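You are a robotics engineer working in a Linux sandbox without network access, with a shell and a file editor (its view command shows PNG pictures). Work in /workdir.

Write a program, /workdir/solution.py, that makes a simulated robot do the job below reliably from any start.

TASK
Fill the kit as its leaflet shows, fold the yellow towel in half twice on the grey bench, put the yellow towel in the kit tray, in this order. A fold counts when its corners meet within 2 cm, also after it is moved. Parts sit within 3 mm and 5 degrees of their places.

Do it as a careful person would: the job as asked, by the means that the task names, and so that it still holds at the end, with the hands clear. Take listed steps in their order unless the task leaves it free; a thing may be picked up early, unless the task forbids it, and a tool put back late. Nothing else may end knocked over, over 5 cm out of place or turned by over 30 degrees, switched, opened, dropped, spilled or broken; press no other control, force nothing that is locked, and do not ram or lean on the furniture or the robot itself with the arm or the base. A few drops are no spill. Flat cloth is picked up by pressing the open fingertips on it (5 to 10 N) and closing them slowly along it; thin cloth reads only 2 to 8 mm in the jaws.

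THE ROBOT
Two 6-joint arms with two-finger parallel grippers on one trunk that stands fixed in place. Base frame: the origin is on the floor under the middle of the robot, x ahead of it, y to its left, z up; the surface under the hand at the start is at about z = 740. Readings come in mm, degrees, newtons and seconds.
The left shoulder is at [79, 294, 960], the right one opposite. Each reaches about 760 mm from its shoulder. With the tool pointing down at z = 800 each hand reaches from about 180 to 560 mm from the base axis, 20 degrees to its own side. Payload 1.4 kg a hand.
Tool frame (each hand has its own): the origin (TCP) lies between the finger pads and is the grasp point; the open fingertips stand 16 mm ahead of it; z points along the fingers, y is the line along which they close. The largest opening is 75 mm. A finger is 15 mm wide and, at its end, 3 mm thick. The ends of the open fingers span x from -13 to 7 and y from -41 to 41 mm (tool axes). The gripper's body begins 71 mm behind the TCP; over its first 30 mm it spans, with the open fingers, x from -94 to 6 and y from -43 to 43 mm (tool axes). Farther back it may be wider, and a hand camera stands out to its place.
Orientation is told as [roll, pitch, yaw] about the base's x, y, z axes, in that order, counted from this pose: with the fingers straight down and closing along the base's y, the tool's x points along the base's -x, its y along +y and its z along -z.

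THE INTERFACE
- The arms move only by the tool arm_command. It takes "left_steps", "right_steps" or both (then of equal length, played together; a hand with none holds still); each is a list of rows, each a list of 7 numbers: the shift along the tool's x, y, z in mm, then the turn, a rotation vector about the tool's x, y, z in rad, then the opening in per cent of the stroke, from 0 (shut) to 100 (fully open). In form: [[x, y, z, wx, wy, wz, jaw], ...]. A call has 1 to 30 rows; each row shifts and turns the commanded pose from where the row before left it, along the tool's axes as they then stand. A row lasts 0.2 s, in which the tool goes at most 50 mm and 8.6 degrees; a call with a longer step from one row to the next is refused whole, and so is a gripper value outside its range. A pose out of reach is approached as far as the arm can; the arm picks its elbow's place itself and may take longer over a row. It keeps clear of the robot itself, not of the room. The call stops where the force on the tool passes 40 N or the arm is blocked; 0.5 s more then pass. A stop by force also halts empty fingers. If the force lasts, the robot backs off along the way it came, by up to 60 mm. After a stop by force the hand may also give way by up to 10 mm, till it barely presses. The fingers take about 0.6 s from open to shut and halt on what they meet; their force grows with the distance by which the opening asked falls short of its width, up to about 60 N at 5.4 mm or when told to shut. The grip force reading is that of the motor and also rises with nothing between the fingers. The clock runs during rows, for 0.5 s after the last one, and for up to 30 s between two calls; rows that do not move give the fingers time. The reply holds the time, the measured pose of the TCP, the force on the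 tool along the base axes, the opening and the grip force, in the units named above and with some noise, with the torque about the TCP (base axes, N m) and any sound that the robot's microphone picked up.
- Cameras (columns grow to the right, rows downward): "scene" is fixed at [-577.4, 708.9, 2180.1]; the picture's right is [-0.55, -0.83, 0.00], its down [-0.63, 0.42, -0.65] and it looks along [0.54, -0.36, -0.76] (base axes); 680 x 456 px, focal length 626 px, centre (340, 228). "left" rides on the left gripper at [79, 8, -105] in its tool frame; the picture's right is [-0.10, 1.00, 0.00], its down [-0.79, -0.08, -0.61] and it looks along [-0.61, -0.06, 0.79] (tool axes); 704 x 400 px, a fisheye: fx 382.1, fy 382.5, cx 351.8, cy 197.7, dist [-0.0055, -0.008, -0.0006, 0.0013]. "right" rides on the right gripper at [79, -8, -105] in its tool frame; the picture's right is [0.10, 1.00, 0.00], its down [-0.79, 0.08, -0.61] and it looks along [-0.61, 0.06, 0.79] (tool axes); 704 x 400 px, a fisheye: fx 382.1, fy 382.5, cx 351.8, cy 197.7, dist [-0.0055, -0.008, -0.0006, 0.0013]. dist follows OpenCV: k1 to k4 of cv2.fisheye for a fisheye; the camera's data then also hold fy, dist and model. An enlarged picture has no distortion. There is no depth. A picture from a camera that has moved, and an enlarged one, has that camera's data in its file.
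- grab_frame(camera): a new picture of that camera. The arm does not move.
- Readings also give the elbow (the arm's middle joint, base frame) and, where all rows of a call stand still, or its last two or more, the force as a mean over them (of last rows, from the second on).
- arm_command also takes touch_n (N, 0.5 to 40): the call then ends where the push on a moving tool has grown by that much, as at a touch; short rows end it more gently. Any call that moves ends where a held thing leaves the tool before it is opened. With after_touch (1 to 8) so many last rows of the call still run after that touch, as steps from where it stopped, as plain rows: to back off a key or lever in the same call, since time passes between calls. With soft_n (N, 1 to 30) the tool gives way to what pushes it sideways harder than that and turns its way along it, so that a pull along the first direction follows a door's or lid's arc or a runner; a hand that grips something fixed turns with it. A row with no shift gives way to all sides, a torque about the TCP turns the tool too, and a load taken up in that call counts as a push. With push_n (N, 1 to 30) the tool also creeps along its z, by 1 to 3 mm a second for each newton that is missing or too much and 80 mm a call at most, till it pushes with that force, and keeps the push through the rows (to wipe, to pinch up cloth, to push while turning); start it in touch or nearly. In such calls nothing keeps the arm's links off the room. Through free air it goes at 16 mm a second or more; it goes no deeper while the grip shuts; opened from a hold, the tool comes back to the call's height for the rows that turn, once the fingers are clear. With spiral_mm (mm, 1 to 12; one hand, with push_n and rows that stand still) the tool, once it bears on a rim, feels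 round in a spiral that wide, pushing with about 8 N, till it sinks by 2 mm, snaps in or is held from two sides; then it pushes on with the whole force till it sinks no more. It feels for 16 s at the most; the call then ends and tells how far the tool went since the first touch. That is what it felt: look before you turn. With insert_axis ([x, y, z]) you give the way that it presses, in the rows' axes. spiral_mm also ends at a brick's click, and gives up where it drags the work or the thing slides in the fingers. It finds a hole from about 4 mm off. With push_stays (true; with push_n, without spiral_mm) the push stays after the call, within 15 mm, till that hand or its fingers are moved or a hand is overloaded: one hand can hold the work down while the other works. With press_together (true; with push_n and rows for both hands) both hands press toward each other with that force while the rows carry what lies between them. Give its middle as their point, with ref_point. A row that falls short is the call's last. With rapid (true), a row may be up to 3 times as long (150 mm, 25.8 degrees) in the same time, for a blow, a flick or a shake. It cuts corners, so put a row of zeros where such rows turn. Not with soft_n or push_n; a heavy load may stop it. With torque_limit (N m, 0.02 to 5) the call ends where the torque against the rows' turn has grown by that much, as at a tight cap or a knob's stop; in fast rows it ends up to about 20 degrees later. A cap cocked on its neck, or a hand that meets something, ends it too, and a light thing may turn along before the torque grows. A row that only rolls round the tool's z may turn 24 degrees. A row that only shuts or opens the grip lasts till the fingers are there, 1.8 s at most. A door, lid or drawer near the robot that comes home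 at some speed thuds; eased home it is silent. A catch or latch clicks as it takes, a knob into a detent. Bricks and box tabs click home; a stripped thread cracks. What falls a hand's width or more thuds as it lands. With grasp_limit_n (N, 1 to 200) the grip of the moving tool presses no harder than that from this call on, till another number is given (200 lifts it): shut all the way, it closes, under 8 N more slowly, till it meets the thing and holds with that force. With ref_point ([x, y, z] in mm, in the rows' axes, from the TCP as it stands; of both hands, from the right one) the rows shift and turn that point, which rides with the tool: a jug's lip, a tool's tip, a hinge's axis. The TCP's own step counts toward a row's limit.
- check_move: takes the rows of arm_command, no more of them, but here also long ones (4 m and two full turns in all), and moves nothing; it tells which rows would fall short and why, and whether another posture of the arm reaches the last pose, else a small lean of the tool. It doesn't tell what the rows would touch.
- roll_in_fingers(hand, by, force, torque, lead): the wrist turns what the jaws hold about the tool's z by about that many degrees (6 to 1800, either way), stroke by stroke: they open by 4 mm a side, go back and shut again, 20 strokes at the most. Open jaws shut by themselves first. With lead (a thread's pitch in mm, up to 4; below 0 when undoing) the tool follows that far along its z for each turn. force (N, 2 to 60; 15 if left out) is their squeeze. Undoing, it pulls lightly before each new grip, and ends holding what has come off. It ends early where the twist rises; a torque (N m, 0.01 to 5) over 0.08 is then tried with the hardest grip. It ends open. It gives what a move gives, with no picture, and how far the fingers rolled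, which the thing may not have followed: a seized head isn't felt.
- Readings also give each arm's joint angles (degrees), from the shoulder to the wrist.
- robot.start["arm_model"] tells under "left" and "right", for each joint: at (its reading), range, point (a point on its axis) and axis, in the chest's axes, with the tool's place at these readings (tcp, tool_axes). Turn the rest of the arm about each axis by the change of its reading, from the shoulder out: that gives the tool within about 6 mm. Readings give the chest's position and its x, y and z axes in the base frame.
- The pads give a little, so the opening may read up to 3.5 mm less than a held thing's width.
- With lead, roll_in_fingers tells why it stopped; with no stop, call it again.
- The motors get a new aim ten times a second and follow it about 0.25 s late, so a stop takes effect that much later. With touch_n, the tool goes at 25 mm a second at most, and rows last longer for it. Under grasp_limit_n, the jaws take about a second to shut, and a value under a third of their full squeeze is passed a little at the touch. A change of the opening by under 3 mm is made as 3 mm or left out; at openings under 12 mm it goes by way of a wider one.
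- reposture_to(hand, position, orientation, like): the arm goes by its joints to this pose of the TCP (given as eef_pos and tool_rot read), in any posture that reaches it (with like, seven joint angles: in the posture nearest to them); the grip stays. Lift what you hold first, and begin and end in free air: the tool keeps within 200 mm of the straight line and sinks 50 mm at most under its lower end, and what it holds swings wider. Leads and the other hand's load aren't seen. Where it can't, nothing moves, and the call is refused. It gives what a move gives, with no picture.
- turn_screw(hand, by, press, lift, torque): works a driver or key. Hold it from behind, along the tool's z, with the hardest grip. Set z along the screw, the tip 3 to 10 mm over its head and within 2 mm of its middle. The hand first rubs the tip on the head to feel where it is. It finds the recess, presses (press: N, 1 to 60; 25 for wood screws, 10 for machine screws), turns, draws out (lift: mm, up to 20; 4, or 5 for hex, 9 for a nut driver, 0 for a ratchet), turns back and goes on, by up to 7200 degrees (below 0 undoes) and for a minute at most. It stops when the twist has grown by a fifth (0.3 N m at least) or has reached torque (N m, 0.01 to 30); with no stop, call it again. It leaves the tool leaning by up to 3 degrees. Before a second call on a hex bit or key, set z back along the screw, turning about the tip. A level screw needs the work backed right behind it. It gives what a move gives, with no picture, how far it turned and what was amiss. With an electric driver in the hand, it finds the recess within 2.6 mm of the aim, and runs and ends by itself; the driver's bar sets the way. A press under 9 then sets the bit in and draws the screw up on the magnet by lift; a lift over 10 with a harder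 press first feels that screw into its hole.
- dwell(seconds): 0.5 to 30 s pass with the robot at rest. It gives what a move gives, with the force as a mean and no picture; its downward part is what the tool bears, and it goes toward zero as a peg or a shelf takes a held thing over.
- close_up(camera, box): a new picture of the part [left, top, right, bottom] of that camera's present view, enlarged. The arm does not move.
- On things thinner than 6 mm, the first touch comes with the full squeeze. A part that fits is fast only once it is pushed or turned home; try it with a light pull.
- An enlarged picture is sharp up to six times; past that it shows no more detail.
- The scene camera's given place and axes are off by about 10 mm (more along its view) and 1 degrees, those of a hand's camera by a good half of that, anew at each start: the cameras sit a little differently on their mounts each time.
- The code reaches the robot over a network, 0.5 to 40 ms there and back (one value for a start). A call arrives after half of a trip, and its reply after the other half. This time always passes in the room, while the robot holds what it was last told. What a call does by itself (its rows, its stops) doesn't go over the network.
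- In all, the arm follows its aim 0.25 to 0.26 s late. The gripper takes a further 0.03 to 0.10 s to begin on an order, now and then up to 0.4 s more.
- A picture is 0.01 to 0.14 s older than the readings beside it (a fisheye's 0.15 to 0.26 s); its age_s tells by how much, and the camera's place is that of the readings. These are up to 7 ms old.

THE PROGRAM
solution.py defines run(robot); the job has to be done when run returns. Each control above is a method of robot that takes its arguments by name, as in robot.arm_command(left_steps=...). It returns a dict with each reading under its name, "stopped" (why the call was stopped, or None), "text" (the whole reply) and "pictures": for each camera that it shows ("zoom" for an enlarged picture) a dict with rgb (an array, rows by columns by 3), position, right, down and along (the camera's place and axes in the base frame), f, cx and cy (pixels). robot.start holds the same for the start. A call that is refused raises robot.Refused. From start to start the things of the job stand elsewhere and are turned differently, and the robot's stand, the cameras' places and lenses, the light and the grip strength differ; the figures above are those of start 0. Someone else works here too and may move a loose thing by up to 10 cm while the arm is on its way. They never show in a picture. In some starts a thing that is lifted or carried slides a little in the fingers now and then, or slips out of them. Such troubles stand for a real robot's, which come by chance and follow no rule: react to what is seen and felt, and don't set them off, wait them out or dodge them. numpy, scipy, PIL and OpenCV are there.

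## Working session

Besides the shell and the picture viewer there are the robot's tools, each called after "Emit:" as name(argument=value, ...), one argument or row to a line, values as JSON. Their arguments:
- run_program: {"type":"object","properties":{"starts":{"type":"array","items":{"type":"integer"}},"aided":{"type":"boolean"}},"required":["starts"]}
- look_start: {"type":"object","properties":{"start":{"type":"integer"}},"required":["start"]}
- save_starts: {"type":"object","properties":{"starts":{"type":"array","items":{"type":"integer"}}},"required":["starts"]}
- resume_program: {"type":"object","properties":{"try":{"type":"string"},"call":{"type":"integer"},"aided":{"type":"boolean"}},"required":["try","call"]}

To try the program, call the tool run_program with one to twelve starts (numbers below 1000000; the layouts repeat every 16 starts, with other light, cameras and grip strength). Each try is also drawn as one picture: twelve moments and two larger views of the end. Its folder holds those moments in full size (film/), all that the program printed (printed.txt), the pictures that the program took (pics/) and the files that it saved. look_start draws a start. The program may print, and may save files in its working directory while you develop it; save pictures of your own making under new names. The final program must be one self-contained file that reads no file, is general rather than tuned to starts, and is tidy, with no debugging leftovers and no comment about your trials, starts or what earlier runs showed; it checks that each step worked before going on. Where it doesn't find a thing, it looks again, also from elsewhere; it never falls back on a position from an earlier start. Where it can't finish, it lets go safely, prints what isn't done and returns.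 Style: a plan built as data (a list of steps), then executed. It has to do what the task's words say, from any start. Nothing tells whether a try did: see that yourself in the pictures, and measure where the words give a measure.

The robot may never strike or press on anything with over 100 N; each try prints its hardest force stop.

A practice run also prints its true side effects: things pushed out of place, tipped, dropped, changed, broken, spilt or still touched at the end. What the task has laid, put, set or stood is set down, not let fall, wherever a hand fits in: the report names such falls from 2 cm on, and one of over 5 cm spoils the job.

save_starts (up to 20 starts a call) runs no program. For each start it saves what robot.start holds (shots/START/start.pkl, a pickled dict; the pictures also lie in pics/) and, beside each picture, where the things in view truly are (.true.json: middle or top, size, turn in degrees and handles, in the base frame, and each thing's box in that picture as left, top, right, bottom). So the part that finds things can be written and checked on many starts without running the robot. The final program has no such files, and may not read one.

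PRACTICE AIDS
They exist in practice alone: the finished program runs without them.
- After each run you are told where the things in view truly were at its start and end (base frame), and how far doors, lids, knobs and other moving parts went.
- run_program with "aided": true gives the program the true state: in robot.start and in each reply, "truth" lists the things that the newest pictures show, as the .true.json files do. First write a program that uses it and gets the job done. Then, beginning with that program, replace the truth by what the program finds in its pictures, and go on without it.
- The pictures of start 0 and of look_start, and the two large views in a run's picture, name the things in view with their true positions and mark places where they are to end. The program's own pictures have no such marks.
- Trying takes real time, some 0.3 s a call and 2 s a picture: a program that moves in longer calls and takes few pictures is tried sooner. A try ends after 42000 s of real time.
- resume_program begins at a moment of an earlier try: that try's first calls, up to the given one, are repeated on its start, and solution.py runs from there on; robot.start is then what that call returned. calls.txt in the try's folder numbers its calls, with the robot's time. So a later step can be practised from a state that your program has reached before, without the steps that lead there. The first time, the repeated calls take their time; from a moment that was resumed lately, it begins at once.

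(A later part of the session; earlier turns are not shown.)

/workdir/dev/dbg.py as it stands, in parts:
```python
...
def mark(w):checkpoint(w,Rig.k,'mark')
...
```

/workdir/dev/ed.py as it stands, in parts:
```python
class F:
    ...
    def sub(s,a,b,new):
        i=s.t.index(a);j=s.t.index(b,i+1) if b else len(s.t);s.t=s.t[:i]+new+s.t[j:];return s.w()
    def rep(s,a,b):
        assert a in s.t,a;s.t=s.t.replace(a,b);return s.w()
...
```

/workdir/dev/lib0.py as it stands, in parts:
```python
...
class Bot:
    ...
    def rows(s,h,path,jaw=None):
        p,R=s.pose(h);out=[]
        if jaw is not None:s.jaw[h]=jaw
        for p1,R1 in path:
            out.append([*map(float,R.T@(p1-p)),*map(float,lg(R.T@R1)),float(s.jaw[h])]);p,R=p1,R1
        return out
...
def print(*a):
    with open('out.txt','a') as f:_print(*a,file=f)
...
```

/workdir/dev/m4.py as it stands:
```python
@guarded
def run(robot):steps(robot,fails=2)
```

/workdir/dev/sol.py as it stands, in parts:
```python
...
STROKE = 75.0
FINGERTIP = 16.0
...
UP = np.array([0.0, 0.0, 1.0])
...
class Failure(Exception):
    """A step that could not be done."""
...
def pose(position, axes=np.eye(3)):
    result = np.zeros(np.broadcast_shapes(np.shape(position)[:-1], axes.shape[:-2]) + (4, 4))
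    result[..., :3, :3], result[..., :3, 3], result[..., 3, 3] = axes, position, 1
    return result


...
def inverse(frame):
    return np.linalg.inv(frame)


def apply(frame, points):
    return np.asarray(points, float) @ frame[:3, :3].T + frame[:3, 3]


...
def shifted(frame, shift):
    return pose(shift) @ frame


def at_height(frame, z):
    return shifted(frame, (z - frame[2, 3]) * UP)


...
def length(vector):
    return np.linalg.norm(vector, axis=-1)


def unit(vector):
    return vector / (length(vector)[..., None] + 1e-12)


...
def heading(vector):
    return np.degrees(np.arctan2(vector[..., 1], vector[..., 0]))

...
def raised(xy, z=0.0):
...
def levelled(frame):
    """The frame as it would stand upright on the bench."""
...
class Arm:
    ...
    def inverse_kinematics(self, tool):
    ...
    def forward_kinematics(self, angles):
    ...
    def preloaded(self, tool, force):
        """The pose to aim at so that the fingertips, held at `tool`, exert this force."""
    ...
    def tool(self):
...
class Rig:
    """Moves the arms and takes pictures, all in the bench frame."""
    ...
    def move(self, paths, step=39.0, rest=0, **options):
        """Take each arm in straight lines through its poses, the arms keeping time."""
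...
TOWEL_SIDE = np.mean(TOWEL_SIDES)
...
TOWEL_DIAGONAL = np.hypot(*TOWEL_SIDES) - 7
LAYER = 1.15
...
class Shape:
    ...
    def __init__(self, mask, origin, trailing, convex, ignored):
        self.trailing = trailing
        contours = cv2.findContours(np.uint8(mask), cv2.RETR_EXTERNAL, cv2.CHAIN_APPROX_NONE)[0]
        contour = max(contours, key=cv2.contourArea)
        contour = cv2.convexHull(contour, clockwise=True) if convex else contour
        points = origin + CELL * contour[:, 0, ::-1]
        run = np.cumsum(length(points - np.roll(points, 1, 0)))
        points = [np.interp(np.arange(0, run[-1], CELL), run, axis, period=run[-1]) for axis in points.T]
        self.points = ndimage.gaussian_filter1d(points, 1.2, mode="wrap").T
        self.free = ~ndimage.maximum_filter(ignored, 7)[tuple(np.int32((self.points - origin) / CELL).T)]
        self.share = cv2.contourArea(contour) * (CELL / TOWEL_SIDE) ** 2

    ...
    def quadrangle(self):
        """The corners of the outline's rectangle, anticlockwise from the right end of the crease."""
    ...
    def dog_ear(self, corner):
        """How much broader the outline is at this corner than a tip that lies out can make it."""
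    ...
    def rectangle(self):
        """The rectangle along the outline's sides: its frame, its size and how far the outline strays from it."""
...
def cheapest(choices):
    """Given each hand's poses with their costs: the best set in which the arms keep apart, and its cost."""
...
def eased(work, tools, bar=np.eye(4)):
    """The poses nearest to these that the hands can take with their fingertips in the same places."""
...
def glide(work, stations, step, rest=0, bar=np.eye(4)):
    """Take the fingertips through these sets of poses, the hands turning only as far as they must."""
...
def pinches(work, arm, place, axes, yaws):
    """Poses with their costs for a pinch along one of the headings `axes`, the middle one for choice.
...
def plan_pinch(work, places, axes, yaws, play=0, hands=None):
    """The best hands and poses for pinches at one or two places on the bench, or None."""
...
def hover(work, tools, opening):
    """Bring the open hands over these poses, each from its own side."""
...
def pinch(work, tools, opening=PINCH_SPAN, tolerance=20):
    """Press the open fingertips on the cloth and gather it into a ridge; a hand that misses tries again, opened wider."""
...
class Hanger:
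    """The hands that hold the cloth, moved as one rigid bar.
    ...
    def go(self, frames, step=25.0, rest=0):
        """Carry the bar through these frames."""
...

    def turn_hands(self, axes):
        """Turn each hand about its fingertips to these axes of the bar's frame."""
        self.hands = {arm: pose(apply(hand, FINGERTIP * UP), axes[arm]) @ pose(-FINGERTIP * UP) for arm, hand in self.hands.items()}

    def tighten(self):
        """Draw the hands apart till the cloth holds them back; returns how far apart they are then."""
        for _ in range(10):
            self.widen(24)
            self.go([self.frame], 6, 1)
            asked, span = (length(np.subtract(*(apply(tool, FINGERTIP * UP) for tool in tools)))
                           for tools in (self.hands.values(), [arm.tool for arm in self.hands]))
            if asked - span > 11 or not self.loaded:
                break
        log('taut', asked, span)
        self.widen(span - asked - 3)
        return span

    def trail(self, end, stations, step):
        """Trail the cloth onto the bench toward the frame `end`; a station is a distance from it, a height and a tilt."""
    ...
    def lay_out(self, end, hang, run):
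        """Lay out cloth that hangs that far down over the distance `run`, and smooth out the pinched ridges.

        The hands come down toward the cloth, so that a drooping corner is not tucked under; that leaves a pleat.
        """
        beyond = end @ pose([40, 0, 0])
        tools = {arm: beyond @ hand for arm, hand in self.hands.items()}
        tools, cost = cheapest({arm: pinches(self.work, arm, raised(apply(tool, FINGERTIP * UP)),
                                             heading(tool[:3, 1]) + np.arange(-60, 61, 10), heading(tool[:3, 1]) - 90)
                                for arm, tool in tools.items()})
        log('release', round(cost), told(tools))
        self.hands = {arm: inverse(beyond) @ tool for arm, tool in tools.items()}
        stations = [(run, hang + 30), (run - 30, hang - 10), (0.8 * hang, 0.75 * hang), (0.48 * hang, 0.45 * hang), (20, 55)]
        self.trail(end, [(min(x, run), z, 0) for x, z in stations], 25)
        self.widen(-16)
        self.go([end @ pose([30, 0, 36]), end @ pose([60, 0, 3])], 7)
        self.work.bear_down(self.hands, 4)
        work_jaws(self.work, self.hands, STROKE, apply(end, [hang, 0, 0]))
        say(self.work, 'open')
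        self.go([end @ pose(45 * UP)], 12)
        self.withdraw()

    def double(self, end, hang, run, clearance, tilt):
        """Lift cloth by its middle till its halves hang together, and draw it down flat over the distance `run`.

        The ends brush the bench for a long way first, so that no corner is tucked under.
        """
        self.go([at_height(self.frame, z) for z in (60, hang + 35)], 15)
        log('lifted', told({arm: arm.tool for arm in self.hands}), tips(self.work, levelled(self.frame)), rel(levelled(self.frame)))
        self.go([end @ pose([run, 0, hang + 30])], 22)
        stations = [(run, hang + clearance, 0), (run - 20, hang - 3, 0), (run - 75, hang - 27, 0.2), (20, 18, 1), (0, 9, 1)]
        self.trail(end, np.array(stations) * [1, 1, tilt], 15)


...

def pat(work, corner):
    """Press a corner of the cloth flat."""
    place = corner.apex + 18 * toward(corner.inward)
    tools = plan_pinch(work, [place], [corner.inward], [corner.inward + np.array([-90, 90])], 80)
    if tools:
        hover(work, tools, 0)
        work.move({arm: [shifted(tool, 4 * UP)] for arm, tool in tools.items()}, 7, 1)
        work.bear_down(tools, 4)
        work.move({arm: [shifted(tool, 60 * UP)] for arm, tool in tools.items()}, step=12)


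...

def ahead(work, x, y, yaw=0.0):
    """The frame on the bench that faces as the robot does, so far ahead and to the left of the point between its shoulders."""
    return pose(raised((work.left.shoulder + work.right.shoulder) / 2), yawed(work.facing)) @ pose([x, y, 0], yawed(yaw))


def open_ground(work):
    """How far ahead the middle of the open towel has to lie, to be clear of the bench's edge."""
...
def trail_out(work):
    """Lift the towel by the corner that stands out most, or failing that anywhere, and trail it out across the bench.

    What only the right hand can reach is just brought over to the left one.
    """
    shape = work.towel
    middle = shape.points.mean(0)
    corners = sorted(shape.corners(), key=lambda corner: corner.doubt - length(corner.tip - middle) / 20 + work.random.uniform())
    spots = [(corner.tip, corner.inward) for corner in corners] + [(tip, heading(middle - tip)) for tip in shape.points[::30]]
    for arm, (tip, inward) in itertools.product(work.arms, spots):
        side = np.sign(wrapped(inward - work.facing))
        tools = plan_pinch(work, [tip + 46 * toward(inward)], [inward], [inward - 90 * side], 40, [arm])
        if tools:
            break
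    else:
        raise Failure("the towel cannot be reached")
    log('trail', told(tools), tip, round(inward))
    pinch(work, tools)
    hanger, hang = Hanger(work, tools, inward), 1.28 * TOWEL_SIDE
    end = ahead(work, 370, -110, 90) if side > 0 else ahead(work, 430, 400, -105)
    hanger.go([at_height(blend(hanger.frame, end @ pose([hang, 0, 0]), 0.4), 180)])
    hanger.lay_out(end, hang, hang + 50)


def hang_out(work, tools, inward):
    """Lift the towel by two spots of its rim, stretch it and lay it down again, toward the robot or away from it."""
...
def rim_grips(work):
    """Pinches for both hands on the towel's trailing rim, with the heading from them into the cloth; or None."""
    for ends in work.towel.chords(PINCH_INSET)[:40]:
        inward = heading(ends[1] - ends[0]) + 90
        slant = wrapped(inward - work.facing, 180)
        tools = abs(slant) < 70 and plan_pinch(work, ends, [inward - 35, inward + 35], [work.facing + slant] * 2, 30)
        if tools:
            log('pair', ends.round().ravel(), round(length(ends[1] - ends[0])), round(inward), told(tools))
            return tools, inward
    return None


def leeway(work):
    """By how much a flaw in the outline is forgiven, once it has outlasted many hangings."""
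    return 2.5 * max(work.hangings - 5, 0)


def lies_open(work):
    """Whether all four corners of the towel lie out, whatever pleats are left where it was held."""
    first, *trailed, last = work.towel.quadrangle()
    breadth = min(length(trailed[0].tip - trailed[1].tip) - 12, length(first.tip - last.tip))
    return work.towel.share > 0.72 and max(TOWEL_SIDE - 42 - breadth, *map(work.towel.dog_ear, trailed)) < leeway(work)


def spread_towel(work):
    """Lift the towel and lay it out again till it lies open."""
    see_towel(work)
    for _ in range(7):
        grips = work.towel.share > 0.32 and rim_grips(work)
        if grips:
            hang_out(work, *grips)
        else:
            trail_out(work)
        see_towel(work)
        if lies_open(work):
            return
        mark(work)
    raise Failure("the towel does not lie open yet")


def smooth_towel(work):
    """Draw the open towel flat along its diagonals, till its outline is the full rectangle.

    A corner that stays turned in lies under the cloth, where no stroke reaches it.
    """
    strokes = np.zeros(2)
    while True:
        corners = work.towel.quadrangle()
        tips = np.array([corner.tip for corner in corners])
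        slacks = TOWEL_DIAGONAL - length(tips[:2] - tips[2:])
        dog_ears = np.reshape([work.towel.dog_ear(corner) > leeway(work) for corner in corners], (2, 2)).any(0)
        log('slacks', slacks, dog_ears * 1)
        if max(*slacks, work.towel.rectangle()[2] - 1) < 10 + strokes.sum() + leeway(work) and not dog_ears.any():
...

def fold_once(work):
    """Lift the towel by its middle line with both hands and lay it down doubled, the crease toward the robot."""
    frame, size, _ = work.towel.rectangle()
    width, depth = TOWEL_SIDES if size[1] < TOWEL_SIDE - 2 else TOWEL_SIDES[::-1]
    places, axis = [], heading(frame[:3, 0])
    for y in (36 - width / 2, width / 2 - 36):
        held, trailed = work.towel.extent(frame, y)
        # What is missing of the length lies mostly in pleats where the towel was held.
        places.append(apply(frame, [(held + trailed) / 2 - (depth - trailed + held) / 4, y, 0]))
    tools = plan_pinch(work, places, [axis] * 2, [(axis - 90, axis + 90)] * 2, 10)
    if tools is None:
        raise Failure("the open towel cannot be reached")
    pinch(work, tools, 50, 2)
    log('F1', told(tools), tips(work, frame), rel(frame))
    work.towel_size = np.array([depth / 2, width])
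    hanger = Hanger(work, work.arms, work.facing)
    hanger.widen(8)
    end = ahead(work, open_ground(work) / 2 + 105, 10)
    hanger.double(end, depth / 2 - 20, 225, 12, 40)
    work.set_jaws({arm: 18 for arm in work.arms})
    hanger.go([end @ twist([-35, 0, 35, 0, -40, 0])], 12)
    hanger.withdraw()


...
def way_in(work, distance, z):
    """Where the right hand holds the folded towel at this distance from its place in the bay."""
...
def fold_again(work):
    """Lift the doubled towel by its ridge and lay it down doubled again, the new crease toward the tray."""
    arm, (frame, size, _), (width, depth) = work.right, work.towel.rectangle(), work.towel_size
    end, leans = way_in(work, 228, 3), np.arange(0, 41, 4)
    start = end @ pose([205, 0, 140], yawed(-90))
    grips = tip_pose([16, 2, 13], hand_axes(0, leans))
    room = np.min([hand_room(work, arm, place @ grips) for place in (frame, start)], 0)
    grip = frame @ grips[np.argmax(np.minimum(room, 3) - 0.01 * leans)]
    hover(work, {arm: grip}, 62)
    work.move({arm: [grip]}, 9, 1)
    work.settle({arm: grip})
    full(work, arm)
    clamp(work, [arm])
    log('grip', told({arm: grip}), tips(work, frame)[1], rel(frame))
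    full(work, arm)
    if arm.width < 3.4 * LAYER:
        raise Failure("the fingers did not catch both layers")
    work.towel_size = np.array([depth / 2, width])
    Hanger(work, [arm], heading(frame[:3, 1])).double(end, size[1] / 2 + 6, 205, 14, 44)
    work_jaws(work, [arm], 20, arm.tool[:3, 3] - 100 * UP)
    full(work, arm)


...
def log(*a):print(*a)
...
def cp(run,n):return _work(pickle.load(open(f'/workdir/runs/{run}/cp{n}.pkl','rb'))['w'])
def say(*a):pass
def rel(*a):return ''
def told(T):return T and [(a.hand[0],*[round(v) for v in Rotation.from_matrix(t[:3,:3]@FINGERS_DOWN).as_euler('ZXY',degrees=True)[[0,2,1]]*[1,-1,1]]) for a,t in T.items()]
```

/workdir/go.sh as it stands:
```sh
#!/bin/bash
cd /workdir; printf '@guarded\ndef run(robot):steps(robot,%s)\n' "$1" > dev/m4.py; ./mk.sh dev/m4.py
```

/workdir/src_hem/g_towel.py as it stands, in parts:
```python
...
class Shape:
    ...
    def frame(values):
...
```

View /workdir/dev/v.png

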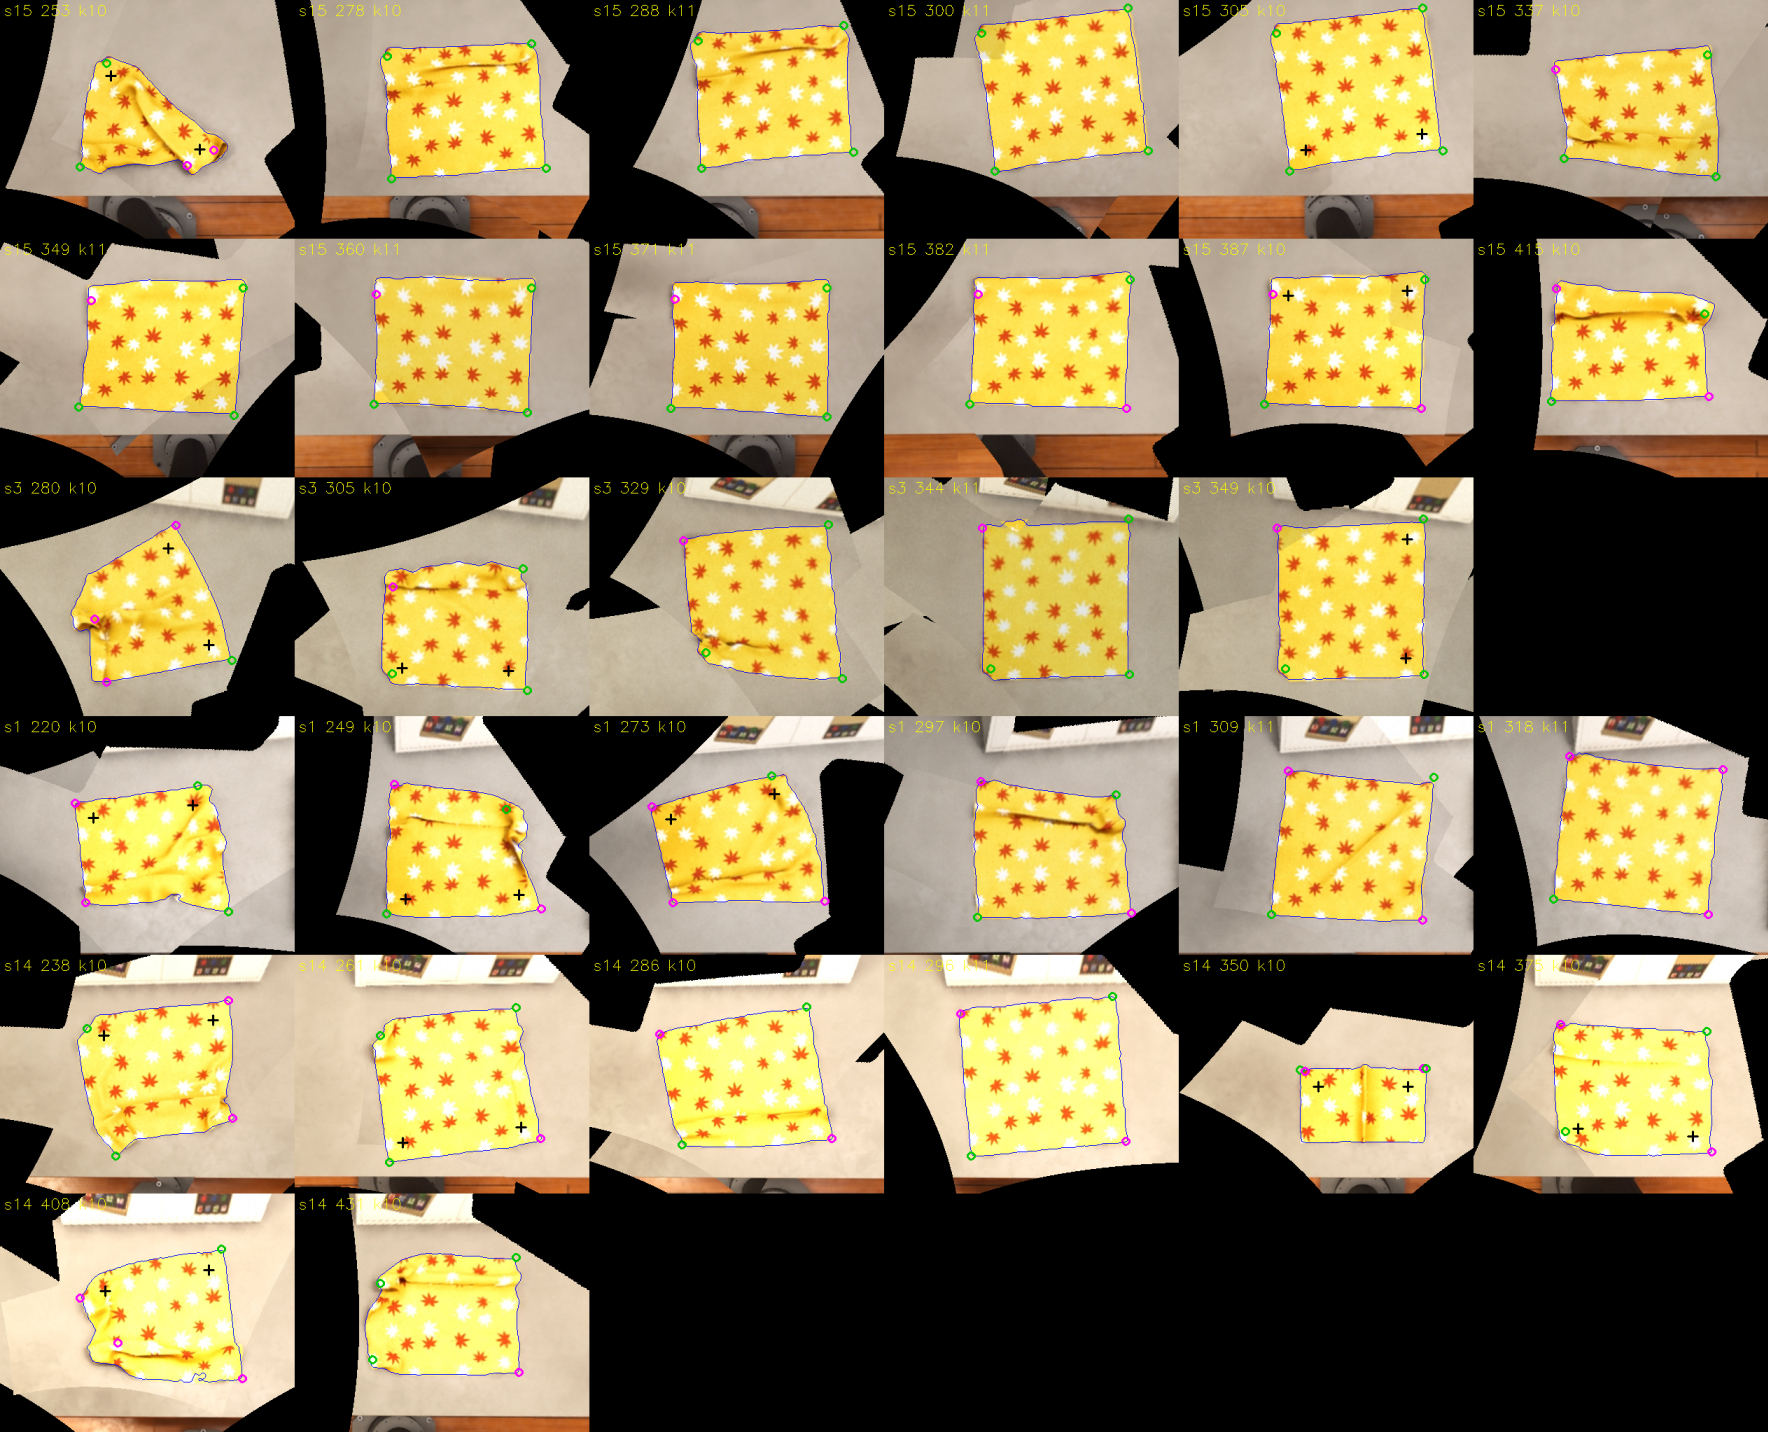

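```bash
cd /workdir; cp -r src src_c23; cat dev/ed.py; ./ed <<'EOF'
h=F('h')
h.sub('    def turn_hands','    def tighten','')
h.sub('    def double(self','def pat(work','''    def double(self, end, hang, run, tilt, detour=()):
        """Lift cloth by its middle till its halves hang together, and draw it down flat over the distance `run`.

        The ends brush the bench for a long way first, so that no corner is tucked under.
        """
        self.go([at_height(self.frame, z) for z in (60, hang + 35)], 15)
        log('lifted', told({arm: arm.tool for arm in self.hands}), tips(self.work, levelled(self.frame)), rel(levelled(self.frame)))
        self.go([*detour, end @ pose([run, 0, hang + 30])], 22)
        stations = [(run, hang + 12, 0), (run - 20, hang - 3, 0), (run - 75, hang - 27, 0.2), (20, 18, 1), (0, 9, 1)]
        self.trail(end, np.array(stations) * [1, 1, tilt], 15)


def smooth(work, tips, slack, middle, snagged):
    """Draw two opposite corners of the open towel apart by `slack` and toward `middle`, and brush their tips flat.

    A corner marked as snagged is then pulled out from under a light finger, which unrolls it.
    """
    ways = unit(tips - tips[::-1])
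    axis = heading(ways[0])
    tools = plan_pinch(work, tips - 34 * ways, [axis] * 2, [(axis - 90, axis + 90)] * 2, 60)
    if tools is None:
        raise Failure("the towel's corners cannot be reached")
    log('smooth', told(tools), round(slack), snagged)

    def stroke(*stations):
        """A station tells for each hand how far out it is, how high and how hard it presses."""
        paths = {arm: [] for arm in tools}
        for distances, heights, forces in stations:
            shifts = raised(np.c_[distances] * ways) + np.c_[heights] * UP
            poses = eased(work, {arm: shifted(tools[arm], shift) for arm, shift in zip(tools, shifts)})
            for arm, force in zip(tools, np.broadcast_to(forces, 2)):
                paths[arm].append(arm.preloaded(poses[arm], -force * UP))
        work.move(paths, step=8, rest=1)
        say(work, 'stroked')

    pulling = snagged[::-1]
    out = slack / 2 + np.clip(ways @ (middle - tips.mean(0)) + 30 * (snagged - pulling), -slack / 2 - 25, slack / 2 + 25)
    hover(work, tools, 0)
    stroke((0, 15, 0), (0, 2, 0), (0, 0, 5), (0, 0, 5), (out, 0, 5))
    if snagged.any():
        start, forces = out + 22 * snagged, 3 * snagged + 12 * pulling
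        stroke((out, 8 * snagged, 5 * pulling), (start, 8 * snagged, 5 * pulling), (start, 0, forces))
        out = start + 52 * pulling - 17 * snagged
        stroke((out, 0, forces))
    else:
        stroke((out, 6, 0), (out + 30, 5, 0), (out + 28, 1, 0), (out + 28, 0, 5))
        out = out + 28
    stroke((out, 14, 0))
    glide(work, [{arm: shifted(arm.aim, 75 * UP) for arm in tools}], 20)


''')
h.rep('tools, cost = cheapest({arm: pinches(self.work, arm, raised(apply(tool, FINGERTIP * UP)),\n                                             heading(tool[:3, 1]) + np.arange(-60, 61, 10), heading(tool[:3, 1]) - 90)\n                                for arm, tool in tools.items()})\n        log(\'release\', round(cost), told(tools))',
'tools, _ = cheapest({arm: pinches(self.work, arm, raised(apply(tool, FINGERTIP * UP)),\n                                          heading(tool[:3, 1]) + np.arange(-60, 61, 10), heading(tool[:3, 1]) - 90)\n                             for arm, tool in tools.items()})\n        log(\'release\', told(tools))')
i=F('i')
i.rep('[inward - 35, inward + 35], [work.facing + slant] * 2, 30)','[inward - 12, inward + 12], [work.facing + slant] * 2, 50)')
i.sub('def leeway(work)','def fold_once','''def leeway(work):
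    """By how much a flaw in the outline is forgiven, once it has outlasted many hangings."""
    return 1.5 * max(work.hangings - MOST_HANGINGS / 2, 0)


def lies_open(work):
    """Whether all four corners of the towel lie out, whatever pleats are left where it was held."""
    first, *trailed, last = work.towel.quadrangle()
    breadth = min(length(trailed[0].tip - trailed[1].tip) - 12, length(first.tip - last.tip))
    return work.towel.share > 0.72 and breadth > TOWEL_SIDE - 55 - leeway(work)


def spread_towel(work):
    """Lift the towel and lay it out again till it lies open; where that gets nowhere, begin afresh from a corner."""
    see_towel(work)
    in_vain = 0
    while work.hangings < MOST_HANGINGS:
        grips = work.towel.share > 0.32 and in_vain < 3 and rim_grips(work)
        if grips:
            hang_out(work, *grips)
        else:
            trail_out(work)
        see_towel(work)
        if lies_open(work):
            return
        in_vain = in_vain + (work.towel.share < 0.7) if grips else 0
        mark(work)
    raise Failure("the towel would not lie open")


def smooth_towel(work):
    """Draw the open towel flat along its diagonals, till its outline is the full rectangle."""
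    strokes = np.zeros(4)
    while True:
        corners = work.towel.quadrangle()
        tips = np.array([corner.tip for corner in corners])
        slacks = TOWEL_DIAGONAL - length(tips - np.roll(tips, 2, 0))
        dog_ears = np.array([work.towel.dog_ear(corner) > leeway(work) for corner in corners])
        log('slacks', slacks[:2], [round(work.towel.dog_ear(corner)) for corner in corners])
        if max(slacks.max() - 2, slacks.mean() + 2, work.towel.rectangle()[2]) < 10 + leeway(work) and not dog_ears.any():
            closeups(work)
            return
        if strokes.sum() == 6 or strokes.sum() > 3 and slacks.max() > 30:
            raise Failure("the towel does not lie flat")
        flaws = slacks + 15 * dog_ears + [corner.bluntness / 3 for corner in corners]
        worst = np.argmax(flaws - 8 * strokes - 4 * np.roll(strokes, 2))
        snagged = np.array([dog_ears[worst] or strokes.sum() > 1, 0])
        smooth(work, tips[[worst, worst - 2]], max(slacks[worst] + 6, 0), ahead(work, open_ground(work), 50)[:2, 3], snagged)
        strokes[worst] += 1
        see_towel(work)


''')
i.rep('''    pinch(work, tools)
    work.hangings += 1
''','''    pinch(work, tools)
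''')
h.rep('''        beyond = end @ pose([40, 0, 0])
''','''        self.work.hangings += 1
        beyond = end @ pose([40, 0, 0])
''')
i.rep('''def ahead(work''','''MOST_HANGINGS = 26


def ahead(work''')
i.rep('hanger.double(end, depth / 2 - 20, 225, 12, 40)','hanger.double(end, depth / 2 - 20, 225, 40)')
i.rep('3.4 * LAYER','2.9 * LAYER')
i.rep('''    Hanger(work, [arm], heading(frame[:3, 1])).double(end, size[1] / 2 + 6, 205, 14, 44)
''','''    hang = size[1] / 2 + 3
    wipe = [way_in(work, distance, hang + z) for distance, z in ((250, 20), (225, 4), (155, 0), (95, -18), (45, -14), (40, 55), (230, 55))]
    Hanger(work, [arm], heading(frame[:3, 1])).double(end, hang, 205, 44, wipe)
''')
i.rep('''the new crease toward the tray."""''','''the new crease toward the tray.

    On the way its hanging ends are wiped over the tray's wall, so that they all curl the way they are to trail.
    """''')
g=F('g')
g.rep('''        contours = cv2.findContours(np.uint8(mask), cv2.RETR_EXTERNAL''','''        # White print at the hem can pass for bench and leave a notch.
        mask = cv2.morphologyEx(np.uint8(mask), cv2.MORPH_CLOSE, cv2.getStructuringElement(cv2.MORPH_ELLIPSE, (27, 27)), borderValue=0) | mask
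        contours = cv2.findContours(mask, cv2.RETR_EXTERNAL''')
EOF
cat > dev/mock.py <<'E'
exec(open('/workdir/dev/sol.py').read())
SETTLE=[];PATH=[]
def _play(self,rows,**k):
    for a,v in rows.items():
        a.jaw=v[-1,6]*STROKE/100;a.read_tool=a.forward_kinematics(a.inverse_kinematics(a.command)-a.lead);a.width=max(a.jaw,4.4*(k.get('grasp_limit_n')!=200));a.squeeze=9*(a.jaw<1)
Rig.play=_play
def full(*a):pass
closeups=mark=show=full
def see_towel(*a,**k):pass
def tips(w,f):return [apply(inverse(f)@a.tool,16*UP).round() for a in w.arms]
def cps(run,k):return [int(l.split(':')[0]) for l in open(f'/workdir/runs/{run}/out.txt') if f'CP next {k} ' in l]
E
./go.sh 'fails=2,cap=1900'; cd dev; python3 - <<'E'
exec(open('mock.py').read())
for r in('158_start4','158_start7','158_start11'):
    w=cp(r,cps(r,11)[0])
    try:smooth_towel(w)
    except Failure as e:print(e)
    w=cp(r,cps(r,11)[0]);hang_out(w,*rim_grips(w))
    for n in cps(r,15):fold_again(cp(r,n))
E
```

```text
class F:
    def __init__(s,n):
        import glob;s.p=glob.glob(f'/workdir/src/{n}_*.py')[0] if len(n)==1 else '/workdir/'+n;s.t=open(s.p).read()
    def sub(s,a,b,new):
        i=s.t.index(a);j=s.t.index(b,i+1) if b else len(s.t);s.t=s.t[:i]+new+s.t[j:];return s.w()
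    def rep(s,a,b):
        assert a in s.t,a;s.t=s.t.replace(a,b);return s.w()
    def w(s):open(s.p,'w').write(s.t);return s
slacks [38.6 44.1] [6, -14, -13, -14]
smooth [('l', -35, 0, 0), ('r', -35, 0, 0)] 45 [1 0]
slacks [38.6 44.1] [6, -14, -13, -14]
smooth [('l', -35, 0, 0), ('r', -35, 0, 0)] 45 [1 0]
slacks [38.6 44.1] [6, -14, -13, -14]
smooth [('r', 42, 9, 0), ('l', 42, 0, 0)] 50 [1 0]
slacks [38.6 44.1] [6, -14, -13, -14]
smooth [('l', 42, 0, 0), ('r', 42, 9, 0)] 50 [1 0]
slacks [38.6 44.1] [6, -14, -13, -14]
the towel does not lie flat
pair [-87. 287. -72.  32.] 255 3 [('l', 81, 0, 0), ('r', -75, 0, 0)]
touch [ 0.  0. -1.] [-0. -0. -1.] [0.0]
press [-7.3 10.9  7.2] [-10.2 -13.   11.4]
pinch ('l', 4.4) ('r', 4.4)
taut 517.4829967432522 517.4831249762569
release [('l', 79, 0, 0), ('r', -77, 0, 0)]
bar [array([ -0., 257., 305.]), array([  -0., -257.,  305.])] 
slacks [59.9 54.6] [9, -14, -14, -6]
smooth [('l', -50, 21, 0), ('r', 130, 0, 0)] 66 [1 0]
slacks [59.9 54.6] [9, -14, -14, -6]
smooth [('l', -50, 21, 0), ('r', 130, 0, 0)] 66 [1 0]
slacks [59.9 54.6] [9, -14, -14, -6]
smooth [('l', -50, 21, 0), ('r', 130, 0, 0)] 66 [1 0]
slacks [59.9 54.6] [9, -14, -14, -6]
smooth [('r', 27, 12, 0), ('l', 27, 0, 0)] 61 [1 0]
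slacks [59.9 54.6] [9, -14, -14, -6]
the towel does not lie flat
pair [ -94.  213. -124.  -39.] 254 -7 [('l', 71, 0, 0), ('r', -75, 0, 0)]
touch [ 0.  0. -1.] [-0. -0. -1.] [0.0, 0.0]
press [-3.2 12.  11.9] [-10.6 -14.5  15.8]
pinch ('l', 4.4) ('r', 4.4)
taut 514.7209600521975 514.7209551377637
release [('l', 77, 0, 0), ('r', -69, 0, 0)]
bar [array([ -0., 256., 305.]), array([  -0., -256.,  305.])] 
pinch ('r', 4.4)
grip [('r', 0, 40, 0)] [16.  2. 17.] 
lifted [('r', 0, 40, 0)] [array([566., 221., 204.]), array([ -0.,   0., 179.])] 
bar [array([547., 374., 204.]), array([ -0.,   0., 164.])] 
slacks [27.4 44.3] [-16, -14, -12, -16]
smooth [('r', 43, 18, 0), ('l', 43, 0, 0)] 50 [0 0]
slacks [27.4 44.3] [-16, -14, -12, -16]
smooth [('l', 43, 0, 0), ('r', 43, 18, 0)] 50 [0 0]
slacks [27.4 44.3] [-16, -14, -12, -16]
smooth [('r', 43, 18, 0), ('l', 43, 0, 0)] 50 [1 0]
slacks [27.4 44.3] [-16, -14, -12, -16]
smooth [('l', 43, 0, 0), ('r', 43, 18, 0)] 50 [1 0]
slacks [27.4 44.3] [-16, -14, -12, -16]
the towel does not lie flat
pair [-151.  241. -160.    7.] 234 -2 [('l', 76, 0, 0), ('r', -80, -18, 0)]
touch [-0.  0. -1.] [ 0.3 -0.  -1. ] [0.0, 0.0, 0.0]
press [-5.3 11.4  9. ] [-21.1 -15.2  12.3]
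pinch ('l', 4.4) ('r', 4.4)
taut 500.8329209125806 500.83312908583923
release [('l', 78, 0, 0), ('r', -78, 0, 0)]
bar [array([ -0., 249., 305.]), array([  -0., -249.,  305.])] 
pinch ('r', 4.4)
grip [('r', 0, 36, 0)] [16.  2. 17.] 
lifted [('r', 0, 36, 0)] [array([560., 223., 204.]), array([ -0.,   0., 170.])] 
bar [array([590., 377., 204.]), array([ -0.,   0., 155.])] 
```

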